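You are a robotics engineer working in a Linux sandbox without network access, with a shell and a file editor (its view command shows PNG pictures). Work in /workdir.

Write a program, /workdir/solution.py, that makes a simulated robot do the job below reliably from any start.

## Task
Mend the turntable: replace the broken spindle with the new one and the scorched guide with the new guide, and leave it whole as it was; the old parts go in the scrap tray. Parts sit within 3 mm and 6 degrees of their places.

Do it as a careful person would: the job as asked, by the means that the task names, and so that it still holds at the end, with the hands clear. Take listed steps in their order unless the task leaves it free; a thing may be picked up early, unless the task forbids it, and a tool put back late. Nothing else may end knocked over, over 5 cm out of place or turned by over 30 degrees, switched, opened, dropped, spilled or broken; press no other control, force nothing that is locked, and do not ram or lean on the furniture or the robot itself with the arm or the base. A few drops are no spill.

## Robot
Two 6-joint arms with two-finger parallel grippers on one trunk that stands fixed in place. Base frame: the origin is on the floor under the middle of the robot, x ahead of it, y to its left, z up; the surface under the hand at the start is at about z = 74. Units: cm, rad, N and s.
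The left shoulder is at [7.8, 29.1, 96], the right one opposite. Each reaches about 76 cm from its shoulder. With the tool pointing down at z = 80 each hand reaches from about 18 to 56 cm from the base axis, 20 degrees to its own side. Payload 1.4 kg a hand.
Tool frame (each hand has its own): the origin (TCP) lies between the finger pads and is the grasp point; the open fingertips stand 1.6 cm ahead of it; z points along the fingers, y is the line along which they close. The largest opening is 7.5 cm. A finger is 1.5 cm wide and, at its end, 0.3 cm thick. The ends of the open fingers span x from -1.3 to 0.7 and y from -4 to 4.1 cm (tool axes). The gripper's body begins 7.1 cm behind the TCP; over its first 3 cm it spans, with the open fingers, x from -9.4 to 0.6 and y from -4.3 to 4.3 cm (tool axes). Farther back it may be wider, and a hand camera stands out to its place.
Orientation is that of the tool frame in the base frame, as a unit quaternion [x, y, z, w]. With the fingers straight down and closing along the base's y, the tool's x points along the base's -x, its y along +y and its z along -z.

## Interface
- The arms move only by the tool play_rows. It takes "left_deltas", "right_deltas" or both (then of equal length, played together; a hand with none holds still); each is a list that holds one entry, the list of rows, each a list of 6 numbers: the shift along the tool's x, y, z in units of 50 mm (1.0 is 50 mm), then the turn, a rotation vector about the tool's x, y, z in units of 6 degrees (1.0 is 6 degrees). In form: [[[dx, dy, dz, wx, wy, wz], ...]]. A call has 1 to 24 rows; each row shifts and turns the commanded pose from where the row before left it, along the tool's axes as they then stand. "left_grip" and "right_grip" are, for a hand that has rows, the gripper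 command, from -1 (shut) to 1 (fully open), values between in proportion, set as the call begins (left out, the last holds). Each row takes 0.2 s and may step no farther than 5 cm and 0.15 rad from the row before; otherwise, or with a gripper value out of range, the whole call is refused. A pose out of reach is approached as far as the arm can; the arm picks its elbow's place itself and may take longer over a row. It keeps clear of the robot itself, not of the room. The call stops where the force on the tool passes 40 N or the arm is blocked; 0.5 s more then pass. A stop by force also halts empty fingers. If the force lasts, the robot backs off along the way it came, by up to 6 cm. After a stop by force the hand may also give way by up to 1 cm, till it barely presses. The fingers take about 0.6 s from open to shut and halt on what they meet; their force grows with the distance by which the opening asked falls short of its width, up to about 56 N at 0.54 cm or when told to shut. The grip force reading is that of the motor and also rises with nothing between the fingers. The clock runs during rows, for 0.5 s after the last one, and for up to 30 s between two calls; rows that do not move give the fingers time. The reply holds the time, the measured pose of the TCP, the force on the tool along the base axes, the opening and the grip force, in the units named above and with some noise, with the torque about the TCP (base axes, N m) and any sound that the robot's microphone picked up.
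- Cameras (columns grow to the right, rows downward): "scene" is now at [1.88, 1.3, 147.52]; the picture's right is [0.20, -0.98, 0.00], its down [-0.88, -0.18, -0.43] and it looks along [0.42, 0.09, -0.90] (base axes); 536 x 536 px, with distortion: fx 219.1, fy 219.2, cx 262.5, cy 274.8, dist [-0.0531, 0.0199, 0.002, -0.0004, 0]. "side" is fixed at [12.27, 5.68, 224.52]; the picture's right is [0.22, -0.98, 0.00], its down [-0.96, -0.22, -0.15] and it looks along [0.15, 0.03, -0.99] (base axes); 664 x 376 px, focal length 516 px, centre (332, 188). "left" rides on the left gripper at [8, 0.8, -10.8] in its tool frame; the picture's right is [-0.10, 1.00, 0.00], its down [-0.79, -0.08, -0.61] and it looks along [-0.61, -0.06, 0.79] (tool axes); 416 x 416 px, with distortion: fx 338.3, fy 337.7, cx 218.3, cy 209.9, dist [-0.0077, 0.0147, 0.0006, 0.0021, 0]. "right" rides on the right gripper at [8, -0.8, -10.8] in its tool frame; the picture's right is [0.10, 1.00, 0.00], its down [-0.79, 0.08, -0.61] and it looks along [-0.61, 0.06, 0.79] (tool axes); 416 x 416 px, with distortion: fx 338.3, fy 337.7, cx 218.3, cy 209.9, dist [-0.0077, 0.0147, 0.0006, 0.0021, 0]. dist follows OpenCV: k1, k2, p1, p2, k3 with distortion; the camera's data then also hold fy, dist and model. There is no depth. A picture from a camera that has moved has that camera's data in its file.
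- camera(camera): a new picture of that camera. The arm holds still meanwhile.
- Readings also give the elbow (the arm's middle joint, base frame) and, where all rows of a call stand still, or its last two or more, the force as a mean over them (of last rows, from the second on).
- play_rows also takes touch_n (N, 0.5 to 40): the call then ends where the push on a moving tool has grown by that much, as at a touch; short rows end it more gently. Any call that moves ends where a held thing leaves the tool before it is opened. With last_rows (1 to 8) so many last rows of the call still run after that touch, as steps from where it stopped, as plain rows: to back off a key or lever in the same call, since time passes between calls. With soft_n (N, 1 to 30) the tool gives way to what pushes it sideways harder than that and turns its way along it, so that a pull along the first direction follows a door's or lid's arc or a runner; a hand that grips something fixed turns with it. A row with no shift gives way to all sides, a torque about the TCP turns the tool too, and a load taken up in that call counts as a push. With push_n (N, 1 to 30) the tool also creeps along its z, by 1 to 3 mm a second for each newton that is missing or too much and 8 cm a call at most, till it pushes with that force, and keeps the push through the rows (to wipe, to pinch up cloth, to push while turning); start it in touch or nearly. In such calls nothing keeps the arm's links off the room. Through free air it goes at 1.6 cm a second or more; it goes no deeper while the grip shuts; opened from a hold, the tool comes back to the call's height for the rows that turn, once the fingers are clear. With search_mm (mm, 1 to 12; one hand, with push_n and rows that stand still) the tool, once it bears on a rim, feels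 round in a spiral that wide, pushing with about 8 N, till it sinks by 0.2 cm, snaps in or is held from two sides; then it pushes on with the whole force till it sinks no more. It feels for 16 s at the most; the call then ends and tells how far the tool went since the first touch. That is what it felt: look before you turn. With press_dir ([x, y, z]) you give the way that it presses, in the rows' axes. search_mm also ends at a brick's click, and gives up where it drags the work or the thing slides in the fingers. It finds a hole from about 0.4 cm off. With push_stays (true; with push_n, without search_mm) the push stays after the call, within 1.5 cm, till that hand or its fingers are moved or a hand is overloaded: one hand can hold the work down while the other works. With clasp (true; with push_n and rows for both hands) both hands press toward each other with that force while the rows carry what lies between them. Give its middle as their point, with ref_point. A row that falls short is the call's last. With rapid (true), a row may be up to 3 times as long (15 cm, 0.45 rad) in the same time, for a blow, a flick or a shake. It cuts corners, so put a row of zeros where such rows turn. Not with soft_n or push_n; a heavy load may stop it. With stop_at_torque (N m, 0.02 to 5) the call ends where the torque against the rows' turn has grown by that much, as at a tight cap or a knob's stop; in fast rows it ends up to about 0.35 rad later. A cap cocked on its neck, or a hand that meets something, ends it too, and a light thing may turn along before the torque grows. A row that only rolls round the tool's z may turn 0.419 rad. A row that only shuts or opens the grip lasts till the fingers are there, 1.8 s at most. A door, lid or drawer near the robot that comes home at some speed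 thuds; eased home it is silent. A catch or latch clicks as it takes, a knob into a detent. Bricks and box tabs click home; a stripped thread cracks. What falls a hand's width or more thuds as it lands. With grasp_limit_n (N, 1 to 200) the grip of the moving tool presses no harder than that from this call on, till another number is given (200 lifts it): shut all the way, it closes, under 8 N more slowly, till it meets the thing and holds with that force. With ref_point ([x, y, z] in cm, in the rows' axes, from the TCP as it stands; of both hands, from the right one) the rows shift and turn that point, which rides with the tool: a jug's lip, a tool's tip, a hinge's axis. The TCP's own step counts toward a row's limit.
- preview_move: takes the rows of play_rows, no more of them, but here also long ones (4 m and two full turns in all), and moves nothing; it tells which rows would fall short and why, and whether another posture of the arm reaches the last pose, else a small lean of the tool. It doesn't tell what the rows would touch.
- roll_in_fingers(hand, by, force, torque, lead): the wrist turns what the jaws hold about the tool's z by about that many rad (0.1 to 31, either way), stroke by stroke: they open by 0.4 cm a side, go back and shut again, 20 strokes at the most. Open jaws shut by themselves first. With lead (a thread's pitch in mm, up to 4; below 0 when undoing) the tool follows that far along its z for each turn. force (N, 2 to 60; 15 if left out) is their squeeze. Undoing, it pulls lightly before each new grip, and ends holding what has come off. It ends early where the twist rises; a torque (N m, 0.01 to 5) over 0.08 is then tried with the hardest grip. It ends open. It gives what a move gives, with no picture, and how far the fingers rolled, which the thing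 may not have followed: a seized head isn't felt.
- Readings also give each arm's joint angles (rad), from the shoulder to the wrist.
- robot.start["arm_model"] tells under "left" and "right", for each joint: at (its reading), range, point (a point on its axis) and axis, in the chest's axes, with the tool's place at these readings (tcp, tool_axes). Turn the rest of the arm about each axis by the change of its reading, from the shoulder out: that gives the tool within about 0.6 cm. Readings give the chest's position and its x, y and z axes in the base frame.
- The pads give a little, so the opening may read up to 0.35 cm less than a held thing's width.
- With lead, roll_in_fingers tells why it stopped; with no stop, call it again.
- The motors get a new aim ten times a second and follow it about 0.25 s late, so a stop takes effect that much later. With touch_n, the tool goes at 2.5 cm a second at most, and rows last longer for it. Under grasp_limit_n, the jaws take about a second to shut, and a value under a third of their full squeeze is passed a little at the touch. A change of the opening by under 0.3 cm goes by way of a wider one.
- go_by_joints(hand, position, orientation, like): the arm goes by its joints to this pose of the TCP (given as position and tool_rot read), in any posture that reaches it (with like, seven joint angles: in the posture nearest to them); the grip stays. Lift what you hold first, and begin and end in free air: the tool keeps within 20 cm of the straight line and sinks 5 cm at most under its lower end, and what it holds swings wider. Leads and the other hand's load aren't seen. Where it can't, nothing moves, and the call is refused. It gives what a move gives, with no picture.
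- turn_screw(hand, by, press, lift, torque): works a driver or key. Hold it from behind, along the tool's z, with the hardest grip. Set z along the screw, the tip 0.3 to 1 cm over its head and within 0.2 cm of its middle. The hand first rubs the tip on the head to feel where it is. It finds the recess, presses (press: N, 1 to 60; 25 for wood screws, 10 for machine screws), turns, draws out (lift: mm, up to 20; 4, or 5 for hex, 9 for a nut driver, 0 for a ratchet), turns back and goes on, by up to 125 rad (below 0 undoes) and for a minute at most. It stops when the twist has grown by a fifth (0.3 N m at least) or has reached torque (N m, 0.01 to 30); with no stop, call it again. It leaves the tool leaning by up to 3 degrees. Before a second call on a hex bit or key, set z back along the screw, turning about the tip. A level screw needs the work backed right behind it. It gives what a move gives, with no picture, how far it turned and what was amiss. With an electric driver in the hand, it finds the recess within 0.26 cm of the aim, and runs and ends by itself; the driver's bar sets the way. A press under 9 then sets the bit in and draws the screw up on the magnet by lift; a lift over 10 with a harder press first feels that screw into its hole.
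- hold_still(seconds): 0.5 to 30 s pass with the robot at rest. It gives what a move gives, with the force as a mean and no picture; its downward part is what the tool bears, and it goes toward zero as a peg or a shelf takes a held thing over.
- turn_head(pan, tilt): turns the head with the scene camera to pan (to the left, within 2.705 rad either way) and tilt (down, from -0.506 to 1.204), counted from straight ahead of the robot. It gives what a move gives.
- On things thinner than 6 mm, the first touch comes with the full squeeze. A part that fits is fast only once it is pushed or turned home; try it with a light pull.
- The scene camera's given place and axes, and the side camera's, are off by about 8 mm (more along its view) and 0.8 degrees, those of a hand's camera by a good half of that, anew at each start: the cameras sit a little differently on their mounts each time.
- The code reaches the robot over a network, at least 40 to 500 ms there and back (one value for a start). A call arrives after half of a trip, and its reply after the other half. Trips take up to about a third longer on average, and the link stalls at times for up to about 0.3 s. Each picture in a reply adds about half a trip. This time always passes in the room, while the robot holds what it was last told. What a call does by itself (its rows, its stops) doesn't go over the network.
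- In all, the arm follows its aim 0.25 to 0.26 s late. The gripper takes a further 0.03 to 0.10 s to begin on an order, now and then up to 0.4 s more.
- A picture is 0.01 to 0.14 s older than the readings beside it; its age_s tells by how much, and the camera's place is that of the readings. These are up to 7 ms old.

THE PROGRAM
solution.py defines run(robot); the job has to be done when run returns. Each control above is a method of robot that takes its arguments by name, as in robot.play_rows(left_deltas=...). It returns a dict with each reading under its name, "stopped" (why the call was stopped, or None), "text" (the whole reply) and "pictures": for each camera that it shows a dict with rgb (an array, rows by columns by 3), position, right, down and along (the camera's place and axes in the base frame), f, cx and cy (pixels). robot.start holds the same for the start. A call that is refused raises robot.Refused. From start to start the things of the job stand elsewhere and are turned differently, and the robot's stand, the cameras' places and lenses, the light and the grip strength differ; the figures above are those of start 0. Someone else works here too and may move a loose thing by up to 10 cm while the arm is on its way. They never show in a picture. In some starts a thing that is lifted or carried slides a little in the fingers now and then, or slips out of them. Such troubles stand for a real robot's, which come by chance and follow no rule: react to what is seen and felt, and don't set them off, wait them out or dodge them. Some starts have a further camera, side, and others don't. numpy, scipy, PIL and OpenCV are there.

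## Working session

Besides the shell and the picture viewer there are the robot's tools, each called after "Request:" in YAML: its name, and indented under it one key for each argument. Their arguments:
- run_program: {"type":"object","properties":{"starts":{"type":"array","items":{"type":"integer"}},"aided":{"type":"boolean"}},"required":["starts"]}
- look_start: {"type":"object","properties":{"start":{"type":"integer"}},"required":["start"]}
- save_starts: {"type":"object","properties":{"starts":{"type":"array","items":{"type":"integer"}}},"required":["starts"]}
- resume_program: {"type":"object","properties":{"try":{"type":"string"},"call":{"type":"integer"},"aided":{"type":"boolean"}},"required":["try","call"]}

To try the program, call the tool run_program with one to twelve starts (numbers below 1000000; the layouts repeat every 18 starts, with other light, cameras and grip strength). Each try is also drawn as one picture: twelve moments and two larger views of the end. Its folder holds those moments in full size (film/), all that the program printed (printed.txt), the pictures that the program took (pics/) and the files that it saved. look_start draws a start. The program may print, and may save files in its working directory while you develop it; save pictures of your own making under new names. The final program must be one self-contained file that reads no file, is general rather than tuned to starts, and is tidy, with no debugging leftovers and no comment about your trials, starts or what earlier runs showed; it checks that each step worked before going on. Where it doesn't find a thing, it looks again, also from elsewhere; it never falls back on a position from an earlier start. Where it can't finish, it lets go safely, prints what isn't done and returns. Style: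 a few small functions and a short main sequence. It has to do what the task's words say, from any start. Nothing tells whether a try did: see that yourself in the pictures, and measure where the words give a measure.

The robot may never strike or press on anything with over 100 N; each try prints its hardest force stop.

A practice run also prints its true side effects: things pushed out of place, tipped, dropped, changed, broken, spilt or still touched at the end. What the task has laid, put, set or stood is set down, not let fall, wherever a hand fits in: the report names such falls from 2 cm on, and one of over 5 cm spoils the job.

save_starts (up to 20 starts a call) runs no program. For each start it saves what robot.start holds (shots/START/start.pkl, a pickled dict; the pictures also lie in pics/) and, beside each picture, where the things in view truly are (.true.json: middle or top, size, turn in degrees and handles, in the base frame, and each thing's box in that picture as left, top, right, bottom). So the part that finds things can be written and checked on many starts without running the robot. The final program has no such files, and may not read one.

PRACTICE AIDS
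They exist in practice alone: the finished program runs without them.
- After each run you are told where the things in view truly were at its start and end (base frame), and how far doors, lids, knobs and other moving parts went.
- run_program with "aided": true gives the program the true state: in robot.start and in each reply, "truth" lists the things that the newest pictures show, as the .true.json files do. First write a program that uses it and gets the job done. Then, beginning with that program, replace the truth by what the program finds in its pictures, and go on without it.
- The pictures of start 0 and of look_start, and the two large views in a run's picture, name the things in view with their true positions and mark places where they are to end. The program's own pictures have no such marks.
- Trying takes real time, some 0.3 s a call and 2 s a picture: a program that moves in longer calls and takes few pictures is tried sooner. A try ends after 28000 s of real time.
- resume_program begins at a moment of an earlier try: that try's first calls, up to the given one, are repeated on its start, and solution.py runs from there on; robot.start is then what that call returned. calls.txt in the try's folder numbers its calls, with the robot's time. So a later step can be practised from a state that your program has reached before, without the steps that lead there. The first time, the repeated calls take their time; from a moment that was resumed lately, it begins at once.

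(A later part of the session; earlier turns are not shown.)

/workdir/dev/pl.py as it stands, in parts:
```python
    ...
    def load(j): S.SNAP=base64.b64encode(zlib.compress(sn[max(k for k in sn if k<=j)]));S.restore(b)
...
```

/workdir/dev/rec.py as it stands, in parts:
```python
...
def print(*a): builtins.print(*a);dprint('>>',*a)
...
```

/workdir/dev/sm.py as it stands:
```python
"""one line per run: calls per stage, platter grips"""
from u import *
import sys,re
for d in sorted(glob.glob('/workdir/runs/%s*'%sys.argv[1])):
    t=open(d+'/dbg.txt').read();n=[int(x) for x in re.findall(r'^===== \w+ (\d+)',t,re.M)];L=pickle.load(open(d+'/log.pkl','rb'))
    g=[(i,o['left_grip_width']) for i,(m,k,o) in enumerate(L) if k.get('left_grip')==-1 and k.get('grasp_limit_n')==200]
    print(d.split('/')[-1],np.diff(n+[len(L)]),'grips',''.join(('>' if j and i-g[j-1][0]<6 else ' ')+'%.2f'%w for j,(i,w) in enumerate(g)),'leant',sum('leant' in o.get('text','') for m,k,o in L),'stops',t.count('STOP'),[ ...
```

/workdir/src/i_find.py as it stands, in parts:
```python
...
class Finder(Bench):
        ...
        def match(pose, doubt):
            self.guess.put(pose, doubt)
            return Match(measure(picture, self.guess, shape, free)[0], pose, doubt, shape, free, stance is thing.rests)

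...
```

Request:
run_program:
  starts: [176,177,178,179,180,181,182,183,184,185,190,194]
  aided: true

```text
start 176: the program ran to its end; ended at 757 s after 404 calls; force stops 0; side effects: none; picture: runs/071_start176/film.png
truly, at the start (base frame, cm): new guide middle [41.1, 33.1, 74.7], turned -84.0 degrees; glass platter middle [43.0, 3.0, 81.1], turned -90.0 degrees; new spindle middle [29.4, -15.5, 75.4], turned 115.0 degrees; scorched guide middle [43.0, 3.0, 79.2], turned -40.0 degrees; scrap top [49.5, -29.0, 74.4], turned -90.0 degrees; drilled block middle [31.5, -22.0, 74.8], turned -90.0 degrees; first new guide wheel middle [41.9, 25.2, 74.7], turned to -0.0 degrees (shut 0.0, open 360.0); second new guide wheel middle [47.6, 37.8, 74.7], turned to -0.0 degrees (shut 0.0, open 360.0); scrap tray middle [49.5, -29.0, 75.5], turned -90.0 degrees
truly, at the end (base frame, cm): new guide middle [43.1, 3.1, 79.2], turned -40.0 degrees; glass platter middle [43.2, 3.0, 81.1], turned -91.0 degrees; new spindle middle [43.0, 2.8, 79.0], turned -89.0 degrees; broken spindle middle [50.5, -29.3, 75.8], turned -91.0 degrees; scorched guide middle [50.2, -28.7, 75.1], turned -45.0 degrees; scrap top [49.5, -29.0, 74.4], turned -90.0 degrees; third scorched guide wheel middle [42.5, -30.8, 75.1], turned to -21.2 degrees (shut 0.0, open 360.0); drilled block middle [31.5, -22.0, 74.8], turned -90.0 degrees; scrap tray middle [49.5, -29.0, 75.5], turned -90.0 degrees; first scorched guide wheel middle [55.9, -34.3, 75.1], turned to -1.1 degrees (shut 0.0, open 360.0); second scorched guide wheel middle [52.3, -20.9, 75.1], turned to 34.2 degrees (shut 0.0, open 360.0)
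truly, parts that move: first new guide wheel turns from 0 (shut) to 360 (open) degrees: -0 at the start, -0 to 1.7 on the way, 1.7 at the end; second new guide wheel turns from 0 (shut) to 360 (open) degrees: -0 at the start, -1.4 to -0 on the way, -1.3 at the end; third new guide wheel turns from 0 (shut) to 360 (open) degrees: -0 at the start, -0.8 to -0 on the way, -0.8 at the end; third scorched guide wheel turns from 0 (shut) to 360 (open) degrees: -20.3 at the start, -21.8 to -20.3 on the way, -21.2 at the end; first scorched guide wheel turns from 0 (shut) to 360 (open) degrees: -5.3 at the start, -5.3 to -1.1 on the way, -1.1 at the end; second scorched guide wheel turns from 0 (shut) to 360 (open) degrees: 25 at the start, 25 to 35.8 on the way, 34.2 at the end

start 177: the program ran to its end; ended at 748 s after 404 calls; force stops 0; side effects: none; picture: runs/071_start177/film.png
truly, at the start (base frame, cm): new guide middle [50.5, 33.9, 74.7], turned -65.0 degrees; glass platter middle [48.0, 3.0, 81.1], turned -90.0 degrees; new spindle middle [36.1, -31.6, 75.4], turned 5.0 degrees; scrap top [54.5, -29.0, 74.4], turned -90.0 degrees; drilled block middle [36.5, -22.0, 74.8], turned -90.0 degrees; second new guide wheel middle [55.2, 40.4, 74.7], turned to -0.0 degrees (shut 0.0, open 360.0); scrap tray middle [54.5, -29.0, 75.5], turned -90.0 degrees
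truly, at the end (base frame, cm): new guide middle [47.9, 3.0, 79.2], turned -40.0 degrees; glass platter middle [48.0, 3.1, 81.1], turned -90.0 degrees; new spindle middle [48.0, 2.8, 79.0], turned -89.0 degrees; broken spindle middle [55.4, -29.0, 75.8], turned -89.0 degrees; scorched guide middle [55.1, -28.6, 75.1], turned -45.0 degrees; scrap top [54.5, -29.0, 74.4], turned -90.0 degrees; third scorched guide wheel middle [47.4, -30.6, 75.1], turned to 10.0 degrees (shut 0.0, open 360.0); drilled block middle [36.5, -22.0, 74.8], turned -90.0 degrees; scrap tray middle [54.5, -29.0, 75.5], turned -90.0 degrees; first scorched guide wheel middle [60.8, -34.2, 75.1], turned to 6.2 degrees (shut 0.0, open 360.0); second scorched guide wheel middle [57.2, -20.8, 75.1], turned to -13.2 degrees (shut 0.0, open 360.0)
truly, parts that move: second new guide wheel turns from 0 (shut) to 360 (open) degrees: -0 at the start, -0.6 to -0 on the way, -0.5 at the end; first new guide wheel turns from 0 (shut) to 360 (open) degrees: -0 at the start, -0.1 to 2.7 on the way, 2.7 at the end; third new guide wheel turns from 0 (shut) to 360 (open) degrees: -0 at the start, -0.4 to -0 on the way, -0.3 at the end; third scorched guide wheel turns from 0 (shut) to 360 (open) degrees: 10.5 at the start, 9.9 to 10.5 on the way, 10 at the end; first scorched guide wheel turns from 0 (shut) to 360 (open) degrees: 0.3 at the start, 0.3 to 6.2 on the way, 6.2 at the end; second scorched guide wheel turns from 0 (shut) to 360 (open) degrees: -12.2 at the start, -13.7 to -10.8 on the way, -13.2 at the end
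new spindle: its way is blocked; trying again

start 178: the program ran to its end; ended at 510 s after 285 calls; force stops 0; side effects: none; picture: runs/071_start178/film.png
truly, at the start (base frame, cm): new guide middle [31.8, 44.0, 74.7], turned -80.0 degrees; glass platter middle [38.0, 13.0, 81.1], turned -90.0 degrees; new spindle middle [25.3, -18.6, 75.4], turned 167.0 degrees; scrap top [44.5, -19.0, 74.4], turned -90.0 degrees; drilled block middle [28.1, -14.9, 74.8], turned -100.0 degrees; scrap tray middle [44.5, -19.0, 75.5], turned -90.0 degrees; first new guide wheel middle [33.3, 36.1, 74.7], turned to 0.0 degrees (shut 0.0, open 360.0); leaflet middle [68.6, 10.3, 87.3], turned -93.0 degrees
truly, at the end (base frame, cm): new guide middle [38.0, 13.0, 79.2], turned -40.0 degrees; glass platter middle [37.8, 13.0, 81.1], turned -90.0 degrees; new spindle middle [38.0, 12.8, 79.0], turned -90.0 degrees; broken spindle middle [45.0, -18.9, 75.8], turned -89.0 degrees; scorched guide middle [44.5, -18.9, 75.1], turned -45.0 degrees; scrap top [44.5, -19.0, 74.4], turned -90.0 degrees; third scorched guide wheel middle [36.8, -21.0, 75.1], turned to -2.0 degrees (shut 0.0, open 360.0); first scorched guide wheel middle [50.2, -24.5, 75.1], turned to 7.3 degrees (shut 0.0, open 360.0); scrap tray middle [44.5, -19.0, 75.5], turned -90.0 degrees; drilled block middle [28.1, -14.9, 74.8], turned -100.0 degrees; second scorched guide wheel middle [46.5, -11.1, 75.1], turned to -8.6 degrees (shut 0.0, open 360.0)
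truly, parts that move: first new guide wheel turns from 0 (shut) to 360 (open) degrees: 0 at the start, 0 to 1.4 on the way, 1.4 at the end; third new guide wheel turns from 0 (shut) to 360 (open) degrees: -0 at the start, -1.4 to -0 on the way, -1.4 at the end; second new guide wheel turns from 0 (shut) to 360 (open) degrees: -0 at the start, -0.2 to -0 on the way, -0.2 at the end; third scorched guide wheel turns from 0 (shut) to 360 (open) degrees: -0.6 at the start, -2.1 to -0.6 on the way, -2 at the end; second scorched guide wheel turns from 0 (shut) to 360 (open) degrees: -3.4 at the start, -8.6 to -3.4 on the way, -8.6 at the end; first scorched guide wheel turns from 0 (shut) to 360 (open) degrees: 0.9 at the start, -0.1 to 7.4 on the way, 7.3 at the end

start 179: the program ran to its end; ended at 581 s after 311 calls; force stops 0; side effects: none; picture: runs/071_start179/film.png
truly, at the start (base frame, cm): new guide middle [36.5, 46.1, 74.7], turned -64.0 degrees; glass platter middle [43.0, 13.0, 81.1], turned -90.0 degrees; new spindle middle [29.5, -10.4, 75.4], turned -122.0 degrees; scrap top [49.5, -19.0, 74.4], turned -90.0 degrees; drilled block middle [28.6, -14.9, 74.8], turned -85.0 degrees; scrap tray middle [49.5, -19.0, 75.5], turned -90.0 degrees; first new guide wheel middle [39.9, 38.9, 74.7], turned to -0.0 degrees (shut 0.0, open 360.0)
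truly, at the end (base frame, cm): new guide middle [42.9, 13.0, 79.2], turned -40.0 degrees; glass platter middle [43.1, 13.1, 81.1], turned -90.0 degrees; new spindle middle [43.0, 12.8, 79.0], turned -90.0 degrees; broken spindle middle [50.5, -18.3, 75.8], turned -88.0 degrees; scorched guide middle [50.2, -18.5, 75.1], turned -45.0 degrees; scrap top [49.5, -19.0, 74.4], turned -90.0 degrees; third scorched guide wheel middle [42.4, -20.5, 75.1], turned to 2.8 degrees (shut 0.0, open 360.0); drilled block middle [28.6, -14.9, 74.8], turned -85.0 degrees; scrap tray middle [49.5, -19.0, 75.5], turned -90.0 degrees; first scorched guide wheel middle [55.8, -24.1, 75.1], turned to 7.6 degrees (shut 0.0, open 360.0); second scorched guide wheel middle [52.2, -10.8, 75.1], turned to -10.2 degrees (shut 0.0, open 360.0)
truly, parts that move: first new guide wheel turns from 0 (shut) to 360 (open) degrees: -0 at the start, -0.2 to 0.4 on the way, 0.4 at the end; third new guide wheel turns from 0 (shut) to 360 (open) degrees: -0 at the start, -0 to 0.5 on the way, 0.5 at the end; second new guide wheel turns from 0 (shut) to 360 (open) degrees: -0 at the start, -1 to 0.9 on the way, 0.9 at the end; third scorched guide wheel turns from 0 (shut) to 360 (open) degrees: 4.2 at the start, 2.8 to 4.2 on the way, 2.8 at the end; first scorched guide wheel turns from 0 (shut) to 360 (open) degrees: -0 at the start, -0 to 7.6 on the way, 7.6 at the end; second scorched guide wheel turns from 0 (shut) to 360 (open) degrees: -7.2 at the start, -10.6 to -4 on the way, -10.2 at the end

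start 180: the program ran to its end; ended at 723 s after 331 calls; force stops 0; side effects: none; picture: runs/071_start180/film.png
truly, at the start (base frame, cm): new guide middle [32.1, 41.1, 74.7], turned -68.0 degrees; glass platter middle [38.0, 8.0, 81.1], turned -90.0 degrees; new spindle middle [25.0, -9.6, 75.4], turned 23.0 degrees; scrap top [44.5, -24.0, 74.4], turned -90.0 degrees; drilled block middle [26.5, -17.0, 74.8], turned -90.0 degrees; first new guide wheel middle [35.2, 33.7, 74.7], turned to 0.0 degrees (shut 0.0, open 360.0); scrap tray middle [44.5, -24.0, 75.5], turned -90.0 degrees; leaflet middle [70.8, 14.5, 87.3], turned -103.0 degrees
truly, at the end (base frame, cm): new guide middle [38.0, 8.0, 79.2], turned -40.0 degrees; glass platter middle [37.9, 8.1, 81.1], turned -91.0 degrees; new spindle middle [38.0, 7.8, 79.0], turned -90.0 degrees; broken spindle middle [45.3, -24.4, 75.8], turned -93.0 degrees; scorched guide middle [44.8, -23.8, 75.1], turned -45.0 degrees; scrap top [44.5, -24.0, 74.4], turned -90.0 degrees; third scorched guide wheel middle [37.1, -25.9, 75.1], turned to -17.0 degrees (shut 0.0, open 360.0); first scorched guide wheel middle [50.5, -29.4, 75.1], turned to 25.2 degrees (shut 0.0, open 360.0); scrap tray middle [44.5, -24.0, 75.5], turned -90.0 degrees; drilled block middle [26.5, -17.0, 74.8], turned -90.0 degrees; second scorched guide wheel middle [46.8, -16.1, 75.1], turned to -5.2 degrees (shut 0.0, open 360.0)
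truly, parts that move: first new guide wheel turns from 0 (shut) to 360 (open) degrees: 0 at the start, 0 to 6.6 on the way, 6.6 at the end; third new guide wheel turns from 0 (shut) to 360 (open) degrees: -0 at the start, -0 to 5.1 on the way, 5.1 at the end; second new guide wheel turns from 0 (shut) to 360 (open) degrees: -0 at the start, -5.3 to -0 on the way, -5.3 at the end; third scorched guide wheel turns from 0 (shut) to 360 (open) degrees: -14.7 at the start, -17 to -14.7 on the way, -17 at the end; first scorched guide wheel turns from 0 (shut) to 360 (open) degrees: 28.7 at the start, 25.2 to 28.7 on the way, 25.2 at the end; second scorched guide wheel turns from 0 (shut) to 360 (open) degrees: 2.2 at the start, -5.6 to 2.6 on the way, -5.2 at the end

start 181: the program ran to its end; ended at 626 s after 359 calls; force stops 0; side effects: none; picture: runs/071_start181/film.png
truly, at the start (base frame, cm): new guide middle [35.4, 44.6, 74.7], turned -94.0 degrees; glass platter middle [38.0, 13.0, 81.1], turned -90.0 degrees; new spindle middle [25.9, -21.1, 75.4], turned -16.0 degrees; scorched guide middle [38.0, 13.0, 79.2], turned -40.0 degrees; scrap top [44.5, -19.0, 74.4], turned -90.0 degrees; drilled block middle [26.5, -12.0, 74.8], turned -90.0 degrees; first new guide wheel middle [34.8, 36.7, 74.7], turned to -0.0 degrees (shut 0.0, open 360.0); scrap tray middle [44.5, -19.0, 75.5], turned -90.0 degrees; second new guide wheel middle [42.6, 48.1, 74.7], turned to -0.0 degrees (shut 0.0, open 360.0)
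truly, at the end (base frame, cm): new guide middle [37.9, 13.0, 79.2], turned -40.0 degrees; glass platter middle [38.0, 13.0, 81.1], turned -92.0 degrees; new spindle middle [38.0, 12.8, 79.0], turned -90.0 degrees; broken spindle middle [45.0, -19.0, 75.8], turned -89.0 degrees; scorched guide middle [44.7, -19.2, 75.1], turned -45.0 degrees; scrap top [44.5, -19.0, 74.4], turned -90.0 degrees; third scorched guide wheel middle [37.0, -21.2, 75.1], turned to -4.7 degrees (shut 0.0, open 360.0); first scorched guide wheel middle [50.4, -24.8, 75.1], turned to 7.4 degrees (shut 0.0, open 360.0); scrap tray middle [44.5, -19.0, 75.5], turned -90.0 degrees; drilled block middle [26.5, -12.0, 74.8], turned -90.0 degrees; second scorched guide wheel middle [46.7, -11.4, 75.1], turned to -0.4 degrees (shut 0.0, open 360.0)
truly, parts that move: first new guide wheel turns from 0 (shut) to 360 (open) degrees: -0 at the start, -0.2 to 3.1 on the way, 3.1 at the end; second new guide wheel turns from 0 (shut) to 360 (open) degrees: -0 at the start, -2.2 to -0 on the way, -2.2 at the end; third new guide wheel turns from 0 (shut) to 360 (open) degrees: -0 at the start, -0 to 0.9 on the way, 0.6 at the end; third scorched guide wheel turns from 0 (shut) to 360 (open) degrees: -3.8 at the start, -5.1 to -3.8 on the way, -4.7 at the end; second scorched guide wheel turns from 0 (shut) to 360 (open) degrees: -0.4 at the start, -0.4 to -0.4 on the way, -0.4 at the end; first scorched guide wheel turns from 0 (shut) to 360 (open) degrees: 7.5 at the start, 7.4 to 9.6 on the way, 7.4 at the end

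start 182: the program ran to its end; ended at 671 s after 375 calls; force stops 0; side effects: none; picture: runs/071_start182/film.png
truly, at the start (base frame, cm): new guide middle [41.9, 36.5, 74.7], turned -67.0 degrees; glass platter middle [48.0, 3.0, 81.1], turned -90.0 degrees; new spindle middle [34.4, -19.8, 75.4], turned -156.0 degrees; scrap top [54.5, -29.0, 74.4], turned -90.0 degrees; drilled block middle [38.1, -22.5, 74.8], turned -89.0 degrees; first new guide wheel middle [45.0, 29.1, 74.7], turned to 0.0 degrees (shut 0.0, open 360.0); third new guide wheel middle [33.9, 37.5, 74.7], turned to -0.0 degrees (shut 0.0, open 360.0); scrap tray middle [54.5, -29.0, 75.5], turned -90.0 degrees
truly, at the end (base frame, cm): new guide middle [48.0, 3.0, 79.2], turned -39.0 degrees; glass platter middle [48.1, 3.1, 81.1], turned -89.0 degrees; new spindle middle [48.0, 2.8, 79.0], turned -90.0 degrees; broken spindle middle [55.1, -29.1, 75.8], turned -89.0 degrees; scorched guide middle [54.8, -28.9, 75.1], turned -45.0 degrees; scrap top [54.5, -29.0, 74.4], turned -90.0 degrees; third scorched guide wheel middle [47.1, -31.0, 75.1], turned to -7.9 degrees (shut 0.0, open 360.0); drilled block middle [38.1, -22.5, 74.8], turned -89.0 degrees; scrap tray middle [54.5, -29.0, 75.5], turned -90.0 degrees; first scorched guide wheel middle [60.5, -34.5, 75.1], turned to -1.5 degrees (shut 0.0, open 360.0); second scorched guide wheel middle [56.8, -21.1, 75.1], turned to -29.2 degrees (shut 0.0, open 360.0)
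truly, parts that move: first new guide wheel turns from 0 (shut) to 360 (open) degrees: 0 at the start, -0.8 to 0.7 on the way, 0.7 at the end; third new guide wheel turns from 0 (shut) to 360 (open) degrees: -0 at the start, -0 to 2.7 on the way, 2.7 at the end; second new guide wheel turns from 0 (shut) to 360 (open) degrees: -0 at the start, -5.2 to -0 on the way, -5.2 at the end; third scorched guide wheel turns from 0 (shut) to 360 (open) degrees: -6.4 at the start, -8.5 to -6.4 on the way, -7.9 at the end; first scorched guide wheel turns from 0 (shut) to 360 (open) degrees: -3.1 at the start, -3.1 to -1.5 on the way, -1.5 at the end; second scorched guide wheel turns from 0 (shut) to 360 (open) degrees: -20.5 at the start, -29.2 to -20.5 on the way, -29.2 at the end

start 183: the program ran to its end; ended at 556 s after 307 calls; force stops 0; side effects: none; picture: runs/071_start183/film.png
truly, at the start (base frame, cm): new guide middle [42.5, 36.9, 74.7], turned -68.0 degrees; glass platter middle [43.0, 3.0, 81.1], turned -90.0 degrees; new spindle middle [28.1, -14.2, 75.4], turned -11.0 degrees; scorched guide middle [43.0, 3.0, 79.2], turned -40.0 degrees; scrap top [49.5, -29.0, 74.4], turned -90.0 degrees; drilled block middle [31.5, -22.0, 74.8], turned -90.0 degrees; first new guide wheel middle [45.5, 29.4, 74.7], turned to -0.0 degrees (shut 0.0, open 360.0); scrap tray middle [49.5, -29.0, 75.5], turned -90.0 degrees
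truly, at the end (base frame, cm): new guide middle [43.0, 3.0, 79.2], turned -40.0 degrees; glass platter middle [43.1, 3.0, 81.1], turned -88.0 degrees; new spindle middle [43.0, 2.8, 79.0], turned -90.0 degrees; broken spindle middle [50.4, -29.5, 75.8], turned -93.0 degrees; scorched guide middle [50.2, -29.1, 75.1], turned -46.0 degrees; scrap top [49.5, -29.0, 74.4], turned -90.0 degrees; third scorched guide wheel middle [42.4, -31.1, 75.1], turned to 13.2 degrees (shut 0.0, open 360.0); drilled block middle [31.5, -22.0, 74.8], turned -90.0 degrees; scrap tray middle [49.5, -29.0, 75.5], turned -90.0 degrees; first scorched guide wheel middle [55.8, -34.8, 75.1], turned to -2.5 degrees (shut 0.0, open 360.0); second scorched guide wheel middle [52.3, -21.4, 75.1], turned to 8.1 degrees (shut 0.0, open 360.0)
truly, parts that move: first new guide wheel turns from 0 (shut) to 360 (open) degrees: -0 at the start, -0 to 2.2 on the way, 2.2 at the end; third new guide wheel turns from 0 (shut) to 360 (open) degrees: -0 at the start, -0 to 0.8 on the way, 0.8 at the end; second new guide wheel turns from 0 (shut) to 360 (open) degrees: -0 at the start, -2.6 to -0 on the way, -2.1 at the end; third scorched guide wheel turns from 0 (shut) to 360 (open) degrees: 13.8 at the start, 13.2 to 15 on the way, 13.2 at the end; first scorched guide wheel turns from 0 (shut) to 360 (open) degrees: -5.5 at the start, -5.5 to -2.5 on the way, -2.5 at the end; second scorched guide wheel turns from 0 (shut) to 360 (open) degrees: -5.8 at the start, -6.7 to 8.1 on the way, 8.1 at the end

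start 184: the program ran to its end; ended at 509 s after 295 calls; force stops 0; side effects: none; picture: runs/071_start184/film.png
truly, at the start (base frame, cm): new guide middle [52.1, 22.5, 74.7], turned -71.0 degrees; glass platter middle [48.0, -7.0, 81.1], turned -90.0 degrees; new spindle middle [31.6, -26.2, 75.4], turned -121.0 degrees; scorched guide middle [48.0, -7.0, 79.2], turned -40.0 degrees; scrap top [54.5, -39.0, 74.4], turned -90.0 degrees; drilled block middle [36.5, -32.0, 74.8], turned -90.0 degrees; scrap tray middle [54.5, -39.0, 75.5], turned -90.0 degrees; third new guide wheel middle [44.2, 24.1, 74.7], turned to -0.0 degrees (shut 0.0, open 360.0); first new guide wheel middle [54.6, 14.9, 74.7], turned to -0.0 degrees (shut 0.0, open 360.0)
truly, at the end (base frame, cm): new guide middle [47.9, -6.9, 79.2], turned -40.0 degrees; glass platter middle [48.1, -7.0, 81.1], turned -89.0 degrees; new spindle middle [48.0, -7.2, 79.0], turned -90.0 degrees; broken spindle middle [55.4, -39.1, 75.8], turned -93.0 degrees; scorched guide middle [55.0, -38.7, 75.1], turned -44.0 degrees; scrap top [54.5, -39.0, 74.4], turned -90.0 degrees; drilled block middle [36.5, -32.0, 74.8], turned -90.0 degrees; third scorched guide wheel middle [47.3, -40.9, 75.1], turned to 16.2 degrees (shut 0.0, open 360.0); scrap tray middle [54.5, -39.0, 75.5], turned -90.0 degrees; second scorched guide wheel middle [56.9, -31.0, 75.1], turned to -19.0 degrees (shut 0.0, open 360.0)
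truly, parts that move: third new guide wheel turns from 0 (shut) to 360 (open) degrees: -0 at the start, -0 to 1.5 on the way, 1.5 at the end; first new guide wheel turns from 0 (shut) to 360 (open) degrees: -0 at the start, -0 to 1.4 on the way, 1.4 at the end; second new guide wheel turns from 0 (shut) to 360 (open) degrees: -0 at the start, -5.5 to -0 on the way, -5.5 at the end; third scorched guide wheel turns from 0 (shut) to 360 (open) degrees: 17.8 at the start, 16.2 to 17.8 on the way, 16.2 at the end; second scorched guide wheel turns from 0 (shut) to 360 (open) degrees: -17.3 at the start, -19 to -16.3 on the way, -19 at the end; first scorched guide wheel turns from 0 (shut) to 360 (open) degrees: -3.1 at the start, -3.1 to -3.1 on the way, -3.1 at the end

start 185: the program ran to its end; ended at 599 s after 334 calls; force stops 0; side effects: none; picture: runs/071_start185/film.png
truly, at the start (base frame, cm): new guide middle [36.1, 29.0, 74.7], turned -84.0 degrees; glass platter middle [33.0, -2.0, 81.1], turned -90.0 degrees; new spindle middle [21.3, -32.5, 75.4], turned 146.0 degrees; scorched guide middle [33.0, -2.0, 79.2], turned -40.0 degrees; scrap top [39.5, -34.0, 74.4], turned -90.0 degrees; drilled block middle [21.5, -27.0, 74.8], turned -90.0 degrees; scrap tray middle [39.5, -34.0, 75.5], turned -90.0 degrees; first new guide wheel middle [36.9, 21.1, 74.7], turned to 0.0 degrees (shut 0.0, open 360.0); leaflet middle [66.4, 1.4, 87.3], turned -84.0 degrees
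truly, at the end (base frame, cm): new guide middle [33.0, -2.0, 79.2], turned -40.0 degrees; glass platter middle [32.9, -2.0, 81.1], turned -89.0 degrees; new spindle middle [33.0, -2.2, 79.0], turned -89.0 degrees; broken spindle middle [40.3, -34.2, 75.8], turned -92.0 degrees; scorched guide middle [39.9, -33.7, 75.1], turned -45.0 degrees; scrap top [39.5, -34.0, 74.4], turned -90.0 degrees; third scorched guide wheel middle [32.2, -35.8, 75.1], turned to -5.7 degrees (shut 0.0, open 360.0); scrap tray middle [39.5, -34.0, 75.5], turned -90.0 degrees; first scorched guide wheel middle [45.6, -39.4, 75.1], turned to -0.6 degrees (shut 0.0, open 360.0); drilled block middle [21.5, -27.0, 74.8], turned -90.0 degrees; second scorched guide wheel middle [42.0, -26.0, 75.1], turned to 1.3 degrees (shut 0.0, open 360.0)
truly, parts that move: first new guide wheel turns from 0 (shut) to 360 (open) degrees: 0 at the start, 0 to 0.8 on the way, 0.8 at the end; third new guide wheel turns from 0 (shut) to 360 (open) degrees: -0 at the start, -0 to 1.9 on the way, 1.9 at the end; second new guide wheel turns from 0 (shut) to 360 (open) degrees: -0 at the start, -0.8 to -0 on the way, -0.7 at the end; third scorched guide wheel turns from 0 (shut) to 360 (open) degrees: -2.1 at the start, -5.7 to -2.1 on the way, -5.7 at the end; second scorched guide wheel turns from 0 (shut) to 360 (open) degrees: -8.1 at the start, -8.1 to 1.3 on the way, 1.3 at the end; first scorched guide wheel turns from 0 (shut) to 360 (open) degrees: -3.2 at the start, -3.2 to -0.6 on the way, -0.6 at the end
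scorched guide: it is not between the fingers; trying again

start 190: the program ran to its end; ended at 779 s after 391 calls; force stops 0; side effects: none; picture: runs/071_start190/film.png
truly, at the start (base frame, cm): new guide middle [46.1, 42.0, 74.7], turned -66.0 degrees; glass platter middle [48.0, 13.0, 81.1], turned -90.0 degrees; new spindle middle [31.5, -14.1, 75.2], turned -95.0 degrees; scrap top [54.5, -19.0, 74.4], turned -90.0 degrees; drilled block middle [36.2, -15.4, 74.8], turned -92.0 degrees; third new guide wheel middle [38.1, 42.8, 74.7], turned to -0.0 degrees (shut 0.0, open 360.0); scrap tray middle [54.5, -19.0, 75.5], turned -90.0 degrees
truly, at the end (base frame, cm): new guide middle [48.0, 13.1, 79.2], turned -40.0 degrees; glass platter middle [47.9, 13.0, 81.1], turned -89.0 degrees; broken spindle middle [55.4, -19.2, 75.8], turned -91.0 degrees; scorched guide middle [55.5, -18.7, 75.1], turned -46.0 degrees; scrap top [54.5, -19.0, 74.4], turned -90.0 degrees; third scorched guide wheel middle [47.8, -20.7, 75.1], turned to 1.4 degrees (shut 0.0, open 360.0); drilled block middle [36.2, -15.4, 74.8], turned -92.0 degrees; scrap tray middle [54.5, -19.0, 75.5], turned -90.0 degrees; first scorched guide wheel middle [61.1, -24.4, 75.1], turned to 0.8 degrees (shut 0.0, open 360.0); second scorched guide wheel middle [57.7, -11.0, 75.1], turned to -12.5 degrees (shut 0.0, open 360.0)
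truly, parts that move: third new guide wheel turns from 0 (shut) to 360 (open) degrees: -0 at the start, -0 to 2 on the way, 2 at the end; first new guide wheel turns from 0 (shut) to 360 (open) degrees: 0 at the start, -0.3 to 0.8 on the way, 0.8 at the end; second new guide wheel turns from 0 (shut) to 360 (open) degrees: -0 at the start, -5.2 to -0 on the way, -5.2 at the end; third scorched guide wheel turns from 0 (shut) to 360 (open) degrees: 1.5 at the start, 1 to 1.5 on the way, 1.4 at the end; first scorched guide wheel turns from 0 (shut) to 360 (open) degrees: -0.2 at the start, -0.2 to 0.8 on the way, 0.8 at the end; second scorched guide wheel turns from 0 (shut) to 360 (open) degrees: -13 at the start, -14.2 to -11.4 on the way, -12.5 at the end
new spindle: it has been moved; trying again

start 194: the program ran to its end; ended at 605 s after 337 calls; force stops 0; side effects: none; picture: runs/071_start194/film.png
truly, at the start (base frame, cm): new guide middle [41.1, 33.1, 74.7], turned -84.0 degrees; glass platter middle [43.0, 3.0, 81.1], turned -90.0 degrees; new spindle middle [29.4, -15.5, 75.4], turned 115.0 degrees; scorched guide middle [43.0, 3.0, 79.2], turned -40.0 degrees; scrap top [49.5, -29.0, 74.4], turned -90.0 degrees; drilled block middle [31.5, -22.0, 74.8], turned -90.0 degrees; scrap tray middle [49.5, -29.0, 75.5], turned -90.0 degrees; first new guide wheel middle [41.9, 25.2, 74.7], turned to -0.0 degrees (shut 0.0, open 360.0); second new guide wheel middle [47.6, 37.8, 74.7], turned to -0.0 degrees (shut 0.0, open 360.0)
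truly, at the end (base frame, cm): new guide middle [43.0, 3.0, 79.2], turned -40.0 degrees; glass platter middle [43.1, 3.1, 81.1], turned -90.0 degrees; new spindle middle [43.0, 2.8, 79.0], turned -90.0 degrees; broken spindle middle [50.1, -29.4, 75.8], turned -92.0 degrees; scorched guide middle [50.1, -28.9, 75.1], turned -45.0 degrees; scrap top [49.5, -29.0, 74.4], turned -90.0 degrees; third scorched guide wheel middle [42.4, -31.0, 75.1], turned to -3.1 degrees (shut 0.0, open 360.0); drilled block middle [31.5, -22.0, 74.8], turned -90.0 degrees; scrap tray middle [49.5, -29.0, 75.5], turned -90.0 degrees; first scorched guide wheel middle [55.7, -34.6, 75.1], turned to -0.1 degrees (shut 0.0, open 360.0); second scorched guide wheel middle [52.2, -21.2, 75.1], turned to 8.5 degrees (shut 0.0, open 360.0)
truly, parts that move: first new guide wheel turns from 0 (shut) to 360 (open) degrees: -0 at the start, -5.5 to -0 on the way, -3.7 at the end; second new guide wheel turns from 0 (shut) to 360 (open) degrees: -0 at the start, -1.4 to -0 on the way, -0.5 at the end; third new guide wheel turns from 0 (shut) to 360 (open) degrees: -0 at the start, -0 to 4.2 on the way, 1.8 at the end; third scorched guide wheel turns from 0 (shut) to 360 (open) degrees: -3.3 at the start, -3.3 to -3.1 on the way, -3.1 at the end; first scorched guide wheel turns from 0 (shut) to 360 (open) degrees: -1.1 at the start, -1.1 to -0.1 on the way, -0.1 at the end; second scorched guide wheel turns from 0 (shut) to 360 (open) degrees: 3.9 at the start, 3.9 to 8.5 on the way, 8.5 at the end
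new guide: it is not between the fingers; trying again
```

```bash
cd /workdir && (cd dev && python sm.py 071); for r in 177 185 190 194; do echo == $r; grep -B5 -A3 "trying again" runs/071_start$r/dbg.txt | cut -c1-190; done; grep "new spindle.*TRUE" runs/071_start190/dbg.txt | tail -1
```

```text
071_start176 [ 39  47   3 173  75  54  12   2] grips  0.43>0.43>0.43>0.43>0.41 0.54 leant 0 stops 0 ['pop', 'snap']
071_start177 [ 39  37   3 102 118  93  11   2] grips  0.89>0.76>0.46 0.86>0.63 0.53 leant 0 stops 0 ['pop', 'snap']
071_start178 [43 28  3 74 81 44 11  2] grips  0.53 0.50 leant 0 stops 0 ['pop', 'snap']
071_start179 [40 29  3 73 79 75 11  2] grips  0.48 0.55 0.55 leant 0 stops 0 ['pop', 'snap']
071_start180 [ 45  33   3  69 116  53  11   2] grips  0.42>0.71 0.57 leant 0 stops 0 ['pop', 'snap']
071_start181 [ 42  33   3 124  84  61  11   2] grips  0.96>0.48 0.45>0.58 leant 0 stops 0 ['pop', 'snap']
071_start182 [ 40  32   3 120  82  86  11   2] grips  1.21>0.39 0.51 0.51 leant 0 stops 0 ['pop', 'snap']
071_start183 [39 41  3 78 89 45 11  2] grips  0.44>0.83>0.81>0.47 0.47 leant 0 stops 0 ['pop', 'snap']
071_start184 [39 35  3 67 91 47 12  2] grips  1.06>0.45 0.55 leant 0 stops 0 ['pop', 'snap']
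071_start185 [ 47  30   3  70 101  71  11   2] grips  0.53 0.56 0.53 leant 0 stops 1 ['pop', 'snap']
071_start190 [ 39  32   3 163  84  58  11   2] grips  0.88>0.53 0.91>0.81>0.42 leant 0 stops 0 ['pop', 'snap']
071_start194 [ 39  30   3  72 123  58  11   2] grips  0.63 0.45>0.79>0.67 leant 0 stops 1 ['pop', 'snap']
== 177
#121 t243 r to [ 36.1 -32.5  79. ] err [ 0.04 -0.08  0.05] [-0.2  0.2 -0. ] trim 3 Fz 0.3 w 5.61   
   pic 123 r new spindle OK 0.89/96 chi 2 [ 35.48 -31.82  76.8 ] yaw 4.3 tilt 0.6  TRUE [36.1, -31.6, 75.4] 5.0 0
#124 t247 r to [ 36.1 -32.   77.3] err [-0.01 -0.09  0.12] [-0.1  0.1 -0.3] trim 4 Fz 0.9 w 5.61   
#126 t252 r to [ 36.1 -32.1  80.5] err [-0.07  0.08 -0.08] [ 0. -0.  0.] trim 2 Fz -1.7 w 3.93   
   pic 128 r new spindle OK 0.67/50 chi 2 [ 35.41 -31.85  79.77] yaw 6.5 tilt 2.8  TRUE [36.3, -31.6, 78.4] 3.0 1
>> new spindle: its way is blocked; trying again
#129 t263 r to [ 36.1 -32.   80.5] err [ 0.12 -0.01  0.08] [-0.2 -0.1  0.2] trim 3 Fz -0.6 w 3.89   
   pic 131 r new spindle OK 0.70/51 chi 0 [ 35.61 -31.93  79.98] yaw 5.5 tilt 0.7  TRUE [36.4, -31.6, 78.4] 0.0 4
#132 t268 r to [ 36.8 -32.   78.6] err [ 0.   -0.1   0.01] [ 0.  -0.1 -0.2] trim 3 Fz -1.3 w 3.89   
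== 185
#164 t288 r to [30.2  4.5 80.7] err [0.1  0.07 0.24] [ 0.3 -0.2  0. ] trim 2 Fz 0.5 w 1.85   
#165 t290 r to [30.2  4.5 80.7] err [ 0.02 -0.04 -0.13] [-0.1  0.1  0. ] trim 2 Fz -0.8 w 1.85   
#167 t295 r to [30.2  4.5 83.6] err [-0.06 -0.06 -0.06] [-0.2  0.1  0.1] trim 2 Fz -2.6 w 0.31   
   pic 169 r scorched guide OK 1.00/43 chi 0 [32.79 -2.36 82.35] yaw 80.3 tilt 0.5 rel [-0.05  0.02  3.32] TRUE [32.9, -2.1, 82.2] -40.0 0
#171 t300 r to [ 37.4 -27.1  79.3] err [-4.37 19.68  5.  ] [ 0.4 -0.5  3.2] trim 0 Fz 0.3 w 0.0  STOP stopped in row 12 (right hand): the held thing left the tool; the commanded pose is now 
>> scorched guide: it is not between the fingers; trying again
#174 t306 r to [32.4 -7.6 90.7] err [-0.03 -0.2  -0.08] [-0.1  0.2 -0.2] trim 1 Fz -0.5 w 1.9   
#175 t309 r to [ 33.3 -14.6  95.6] err [-0.09 -0.02  0.09] [-0.   0.1  0.1] trim 1 Fz -0.8 w 1.9   
   pic 177 r scorched guide NO 0.05/8 chi 2 [ 35.53 -14.24  83.05] yaw 78.5 tilt 0.6  TRUE [34.1, -7.4, 80.4] -40.0 5
== 190
   pic 142 l new spindle OK 0.70/57 chi 5 [ 35.49 -22.95  76.31] yaw -152.3 tilt 59.0  TRUE [37.4, -23.5, 75.2] -139.0 57
#143 t291 l to [ 33.9 -22.   77.5] err [0.09 0.1  0.21] [ 0.3 -0.   0.2] trim 3 Fz 0.0 w 7.03   
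#144 t292 l to [ 33.9 -22.   77.5] err [ 0.14 -0.03  0.16] [-0.4 -0.3  0.1] trim 5 Fz 0.2 w 7.03   
#145 t294 l to [ 33.9 -22.   77.5] err [ 0.03  0.23 -0.01] [0.4 0.  0.2] trim 4 Fz -0.7 w 7.03   
   pic 147 l new spindle NO 0.47/45 chi 1 [ 35.49 -22.95  76.31] yaw -152.3 tilt 59.0  TRUE [37.4, -23.5, 75.2] -139.0 57
>> new spindle: it has been moved; trying again
#148 t297 l to [ 33.9 -21.8  77.5] err [ 0.05 -0.04  0.08] [-0.1 -0.1  0.1] trim 3 Fz -0.2 w 7.03 0  
#150 t302 l to [ 31.8 -20.5  82.9] err [ 0.32  0.35 -0.16] [ 0.5 -0.2  0.1] trim 4 Fz -0.6 w 7.03   
#152 t309 l to [32. 42. 97.] err [0.19 0.07 0.09] [ 0.1 -0.2 -0. ] trim 4 Fz 0.3 w 7.03   
== 194
#200 t358 l to [44.2 40.5 76.2] err [0.14 0.19 0.07] [ 0.2 -0.4  0.1] trim 4 Fz 0.1 w 1.91   
#201 t360 l to [44.2 40.5 76.2] err [0.03 0.11 0.03] [ 0.2 -0.2 -0. ] trim 4 Fz -0.4 w 1.91   
#203 t365 l to [44.3 40.5 79.3] err [ 0.08  0.05 -0.09] [0.  0.2 0. ] trim 6 Fz -2.1 w 0.29   
   pic 205 l new guide OK 1.00/45 chi 0 [41.43 33.86 77.68] yaw 35.6 tilt 0.1  TRUE [41.2, 33.2, 77.6] -84.0 0
#207 t370 l to [40.9 10.1 83.9] err [ 4.62 27.31  2.17] [  0.7  -0.5 -40.7] trim 0 Fz 0.0 w 0.02  STOP stopped in row 10 (left hand): the held thing left the tool; the commanded pose is now 
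>> new guide: it is not between the fingers; trying again
#210 t375 l to [44.8 37.7 92.5] err [-0.01 -0.11 -0.02] [ 0.1 -0.1 -0.2] trim 1 Fz -0.7 w 1.91   
#211 t380 r to [ 32. -42.  97.] err [ 0.11 -0.14 -0.05] [-0.2  0.3  0.2] trim 3 Fz 0.2 w 1.91   
#212 t383 l to [ 36.4  29.7 100.1] err [ 0.03  0.24 -0.34] [-0.   0.7  0. ] trim 3 Fz -0.4 w 1.91   
   pic 379 l new spindle OK 0.90/96 chi 0 [46.95 12.94 80.58] yaw -90.1 tilt 1.0 rel [0.01 0.07 1.6 ] TRUE [48.0, 12.8, 79.0] -90.0 0
```

```bash
cd /workdir/dev && cat ins.py; python ins.py 071 | cut -c1-260; python ins.py 062_start163 | cut -c1-260
```

```text
"""spindle insertion attempts: residual height after each press"""
import glob,re,sys
for pat in sys.argv[1:]:
  for d in sorted(glob.glob('/workdir/runs/%s*'%pat)):
    out=[]
    for l in open(d+'/dbg.txt'):
        m=re.match(r'#(\d+) t\d+ (\w) to .* err \[\s*(\S+)\s+(\S+)\s+(\S+?)\s*\] .* w (\S+) (4|8|13) (.*)',l)
        if m: out.append(('| ' if m[7]=='4' else '')+'%s%s'%(m[5],'S' if 'snap' in m[8] else ''))
    print(d.split('/')[-1],int(d.split('start')[-1])%18,' '.join(out))
071_start176 14 | -0.08S
071_start177 15 | -0.09S
071_start178 16 | 0.08S
071_start179 17 | 0.08S
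071_start180 0 | -0.03S
071_start181 1 | -0.01S
071_start182 2 | 0.09S
071_start183 3 | -0.01S
071_start184 4 | 0.04S
071_start185 5 | -0.12S
071_start190 10 | -0.03 -0.01 -0.11 | -0.2S
071_start194 14 | 0.1S
062_start163 1 | 0.06S
```

```bash
cd /workdir && sed -n '/===== replace_spindle/,/===== replace_guide/p' runs/071_start176/dbg.txt | grep -v "base OK\|base NO" | sed -n '36,75p' | sed 's/trim.*w / w/; s/chi//; s/new spindle/ns/; s/t[0-9]* r to//' | cut -c1-135
```

```text
#144  [44.1  3.7 82.8] err [ 0.09 -0.05 -0.23] [-0.3 -0.2  0.2]  w3.97   
#145  [44.1  3.7 82.8] err [-0.09 -0.18 -0.51] [-0.3  0.4 -0.1]  w3.97   
#146  [44.1  3.7 82.8] err [0.15 0.05 0.2 ] [ 0.2 -0.3 -0.1]  w3.97   
#147  [44.1  3.7 82.8] err [-0.04 -0.13 -0.13] [-0.2  0.2 -0.1]  w3.97   
#148  [44.1  3.7 82.8] err [0.11 0.02 0.2 ] [ 0.2 -0.2 -0.1]  w3.97   
#149  [44.1  3.7 82.8] err [-0.   -0.09 -0.08] [-0.1  0.1 -0.1]  w3.97   
#150  [44.1  3.7 82.8] err [-0.1  -0.18 -0.26] [-0.2  0.3 -0.1]  w3.97   
#151  [44.1  3.7 82.8] err [0.34 0.22 0.38] [ 0.6 -0.6 -0.1]  w3.97   
   pic 153 r ns NO 0.42/30  0 [43.8   3.82 82.73] yaw -90.5 tilt 1.8 rel [0.41 0.38 3.72] TRUE [43.5, 3.1, 81.2] -90.0 2
   pic 153 r ns OK* 0.70/51  0 [43.8   3.82 82.72] yaw -90.5 tilt 1.9 rel [0.41 0.38 3.72] TRUE [43.5, 3.1, 81.2] -90.0 2
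#154  [44.1  3.7 82.8] err [-0.13 -0.17 -0.21] [-0.3  0.3 -0. ]  w3.97   
#155  [44.1  3.7 82.8] err [-0.01 -0.06 -0.11] [-0.1  0.1 -0. ]  w3.97   
   pic 157 r ns NO 0.43/31  0 [43.37  3.45 82.13] yaw -90.5 tilt 0.8 rel [-0.02  0.01  3.13] TRUE [43.1, 2.8, 80.6] -90.0 1
   pic 157 r ns OK* 0.81/59  0 [43.37  3.45 82.14] yaw -90.5 tilt 0.9 rel [-0.01  0.01  3.14] TRUE [43.1, 2.8, 80.6] -90.0 1
#158  [44.   3.7 82.8] err [0.14 0.1  0.04] [ 0.2 -0.2 -0. ]  w3.97   
#159  [44.   3.7 82.8] err [-0.25 -0.12 -0.11] [-0.3  0.3 -0. ]  w3.97   
#160  [44.   3.7 82.8] err [0.22 0.31 0.32] [ 0.5 -0.6  0.1]  w3.97   
#161  [44.   3.7 82.8] err [-0.02  0.09  0.04] [ 0.1 -0.1  0.1]  w3.97   
#162  [44.   3.7 82.8] err [-0.22 -0.09 -0.22] [-0.4  0.4  0.1]  w3.97   
#163  [44.   3.7 82.8] err [0.11 0.21 0.44] [ 0.3 -0.4  0.1]  w3.97   
#164  [44.1  3.7 82.8] err [-0.46 -0.32 -0.36] [-0.7  0.8  0.1]  w3.97   
#165  [44.1  3.7 82.8] err [0.19 0.3  0.57] [ 0.6 -0.7  0.1]  w3.97   
#166  [44.   3.8 82. ] err [0.04 0.04 0.26] [ 0.2 -0.2  0. ]  w3.94 1.0  
#167  [44.   3.6 81.2] err [0.09 0.19 1.09] [ 0.6 -0.6  0.1]  w3.94 None  
#168  [44.3  3.6 81.2] err [-0.05  0.24  1.14] [ 0.5 -0.5  0.2]  w3.94 None  
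#169  [43.7  3.8 81.2] err [0.49 0.13 1.1 ] [ 1.  -1.1 -0.3]  w3.94 None  
#170  [44.2  3.4 81.2] err [-0.03  0.53  1.04] [ 0.8 -0.7  0.4]  w3.94 None  
#171  [43.9  4.  81.2] err [ 0.32 -0.04  1.06] [ 0.5 -0.6 -0.3]  w3.94 None  
#172  [44.   3.3 81.2] err [0.22 0.68 1.01] [ 1.4 -1.4  0.4]  w3.94 None  
#173  [44.3  4.  81.2] err [-0.02 -0.05  0.99] [ 0.2 -0.2 -0. ]  w3.94 None  
#174  [43.6  3.4 81.2] err [0.55 0.49 0.95] [ 1.4 -1.5 -0. ]  w3.94 None  
#175  [44.5  3.7 81.2] err [-0.27  0.26  0.91] [0.5 0.3 0.1]  w3.94 None  
#176  [43.5  3.9 81.2] err [0.71 0.09 0.93] [ 1.3 -1.2 -0.5]  w3.94 None  
#177  [44.5  3.2 81.2] err [-0.11  0.67  0.88] [ 1.1 -0.6  0.4]  w3.94 None  
#178  [43.8  4.2 81.2] err [ 0.42 -0.23  0.84] [ 0.4 -0.4 -0.6]  w3.94 None  
#179  [44.1  3.  81.1] err [0.3  0.89 0.88] [ 1.9 -1.4  0.4]  w3.94 None  
#180  [44.4  3.9 82.8] err [-0.05  0.   -0.7 ] [-0.   0.2  0. ]  w3.94   
   pic 182 r ns NO 0.51/36  1 [43.89  3.81 81.94] yaw -91.6 tilt 1.6 rel [0.51 0.4  2.94] TRUE [43.6, 3.1, 80.4] -91.0 1
   pic 182 r ns OK* 0.87/60  1 [43.87  3.83 81.94] yaw -91.5 tilt 1.0 rel [0.49 0.42 2.94] TRUE [43.6, 3.1, 80.4] -91.0 1
#183  [44.2  3.7 82.8] err [ 0.2   0.19 -0.47] [ 0.4 -0.5  0. ]  w3.94   
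```

```bash
cd /workdir/dev && cat > fr.py <<'E'
"""joint error along the way of approach (mrad), small free moves"""
import pickle,glob,sys,numpy as np
np.set_printoptions(precision=1,suppress=True,linewidth=200,floatmode='fixed',sign=' ')
def data(d,side):
    sn=pickle.load(open(d+'/snaps.pkl','rb'));A=[pickle.loads(sn[k])[side] for k in sorted(sn)];out=[]
    for a,b in zip(A,A[1:]):
        dt=b['trim']-a['trim']
        if not np.abs(dt).min()>0 or np.abs(dt).max()>.012 or a['load'][1]!=b['load'][1] or not np.abs(b['trim']).max(): continue
        e=np.where(abs(dt)<.0025,dt/.25,(dt+.0055*np.sign(dt))/.8);out.append((b['angles']+e-a['angles'],e))
    return np.array(out)
if __name__=='__main__':
  for pat in sys.argv[1:]:
    for d in sorted(glob.glob('/workdir/runs/%s*'%pat)):
        s=''
        for side in ('left','right'):
            D=data(d,side);m=(abs(D[:,0])>.003)&(abs(D[:,0]).max(1,keepdims=True)<.25);x=np.where(m,D[:,1]*np.sign(D[:,0]),np.nan)*1e3
            s+=' %s sd%s'%(np.nanmedian(x,0),np.nanstd(x,0)[:3])
        print(d[-3:],s)
E
python fr.py 071 062_start163
```

```text
176  [ 3.1  1.4  0.5  3.2  3.0 -1.0] sd[ 2.1  3.4  3.9] [ 2.7  5.5 -3.1  2.5  3.8  0.2] sd[ 2.7  6.9  8.9]
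177  [ 1.3  1.6  1.4  1.3  0.9 -0.9] sd[ 1.7  3.5  5.0] [ 3.1  2.1  2.9  2.6  3.0 -0.4] sd[ 1.7  4.2  6.2]
178  [ 1.3  2.9  1.4 -1.1  2.2 -2.0] sd[ 2.4  2.7  3.5] [ 3.5  3.3  4.3  0.7  3.2  0.8] sd[ 1.8  1.8  3.8]
179  [ 1.5  0.6  2.1  0.1  1.0 -3.6] sd[ 1.6  3.6  5.4] [ 1.5  3.4  2.0 -3.2  1.5 -0.2] sd[ 1.8  5.4  7.1]
180  [ 1.8  0.7  2.7  0.6 -1.4 -3.8] sd[ 2.2  3.8  4.1] [ 1.5 -0.3  1.7  2.8  3.4  2.6] sd[ 2.0  4.5  6.5]
181  [ 1.3  5.1  1.1  1.9  0.5 -1.6] sd[ 2.5  3.9  4.9] [ 3.1  3.4 -0.5  2.6  1.9 -0.9] sd[ 2.8  6.8  6.8]
182  [ 2.1  1.9  1.2 -3.3  0.4 -3.2] sd[ 2.4  3.6  4.7] [ 1.9  4.0  1.6  1.7  1.9  1.8] sd[ 2.5  7.8  7.7]
183  [ 2.3  0.4  2.2  0.4  0.3 -3.1] sd[ 2.2  3.7  7.0] [ 3.3  2.6  2.7  0.8 -0.4  1.6] sd[ 3.4  4.3  6.2]
184  [ 0.8  2.4 -1.3 -4.6  0.4 -3.2] sd[ 2.2  5.1  5.8] [ 3.1  2.9  2.1  3.3 -1.1 -1.5] sd[ 2.8  5.0  6.7]
185  [ 1.2  2.6  1.4 -2.7  0.7 -0.5] sd[ 1.9  3.2  4.5] [ 1.2  1.3  0.8  0.4  0.4 -1.9] sd[ 1.5  4.1  3.7]
190  [ 0.6  2.0 -1.1  1.0  1.3 -1.5] sd[ 2.4  3.8  6.5] [ 3.0  1.9  1.2 -4.4  0.9 -2.2] sd[ 1.7  3.3  6.6]
194  [ 2.6  2.0  0.1 -1.0  1.7 -1.8] sd[ 1.5  2.9  4.6] [ 0.0  1.4  0.2  2.1  0.8 -0.4] sd[ 1.4  4.9  6.5]
163  [ 2.8  2.5  1.7  0.5  2.9 -0.9] sd[ 1.5  3.5  4.4] [ 2.1  4.7 -1.6  4.3  0.3 -2.3] sd[ 2.1  5.1  8.9]
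```

```bash
cd /workdir/dev && cat > st.py <<'E'
"""number of steering moves just before each lowering"""
import glob,re,sys,collections
C=collections.defaultdict(list)
for pat in sys.argv[1:]:
  for d in sorted(glob.glob('/workdir/runs/%s*'%pat)):
    n=0;name=None
    for l in open(d+'/dbg.txt'):
        m=re.match(r'   pic \d+ . (new spindle|new guide|glass platter|scorched|broken)',l)
        if m: n=0;name=m[1];rel='rel' in l
        elif l[0]=='#':
            if re.search(r' w \S+ 1.0 ',l):
                z=float(re.search(r'to \[.*? (\S+?) *\]',l)[1])
                if z>79.5 and rel: C[name].append(n)
            n+=1
for k,v in C.items(): print(k,len(v),sorted(collections.Counter(v).items()))
E
python st.py 052 058 062 071
```

```text
new spindle 72 [(0, 44), (1, 6), (2, 5), (3, 4), (4, 1), (5, 4), (6, 1), (8, 7)]
new guide 54 [(0, 32), (1, 5), (2, 3), (3, 2), (4, 6), (5, 4), (8, 2)]
glass platter 68 [(0, 33), (1, 3), (2, 5), (3, 6), (4, 4), (5, 8), (6, 2), (7, 3), (8, 4)]
```

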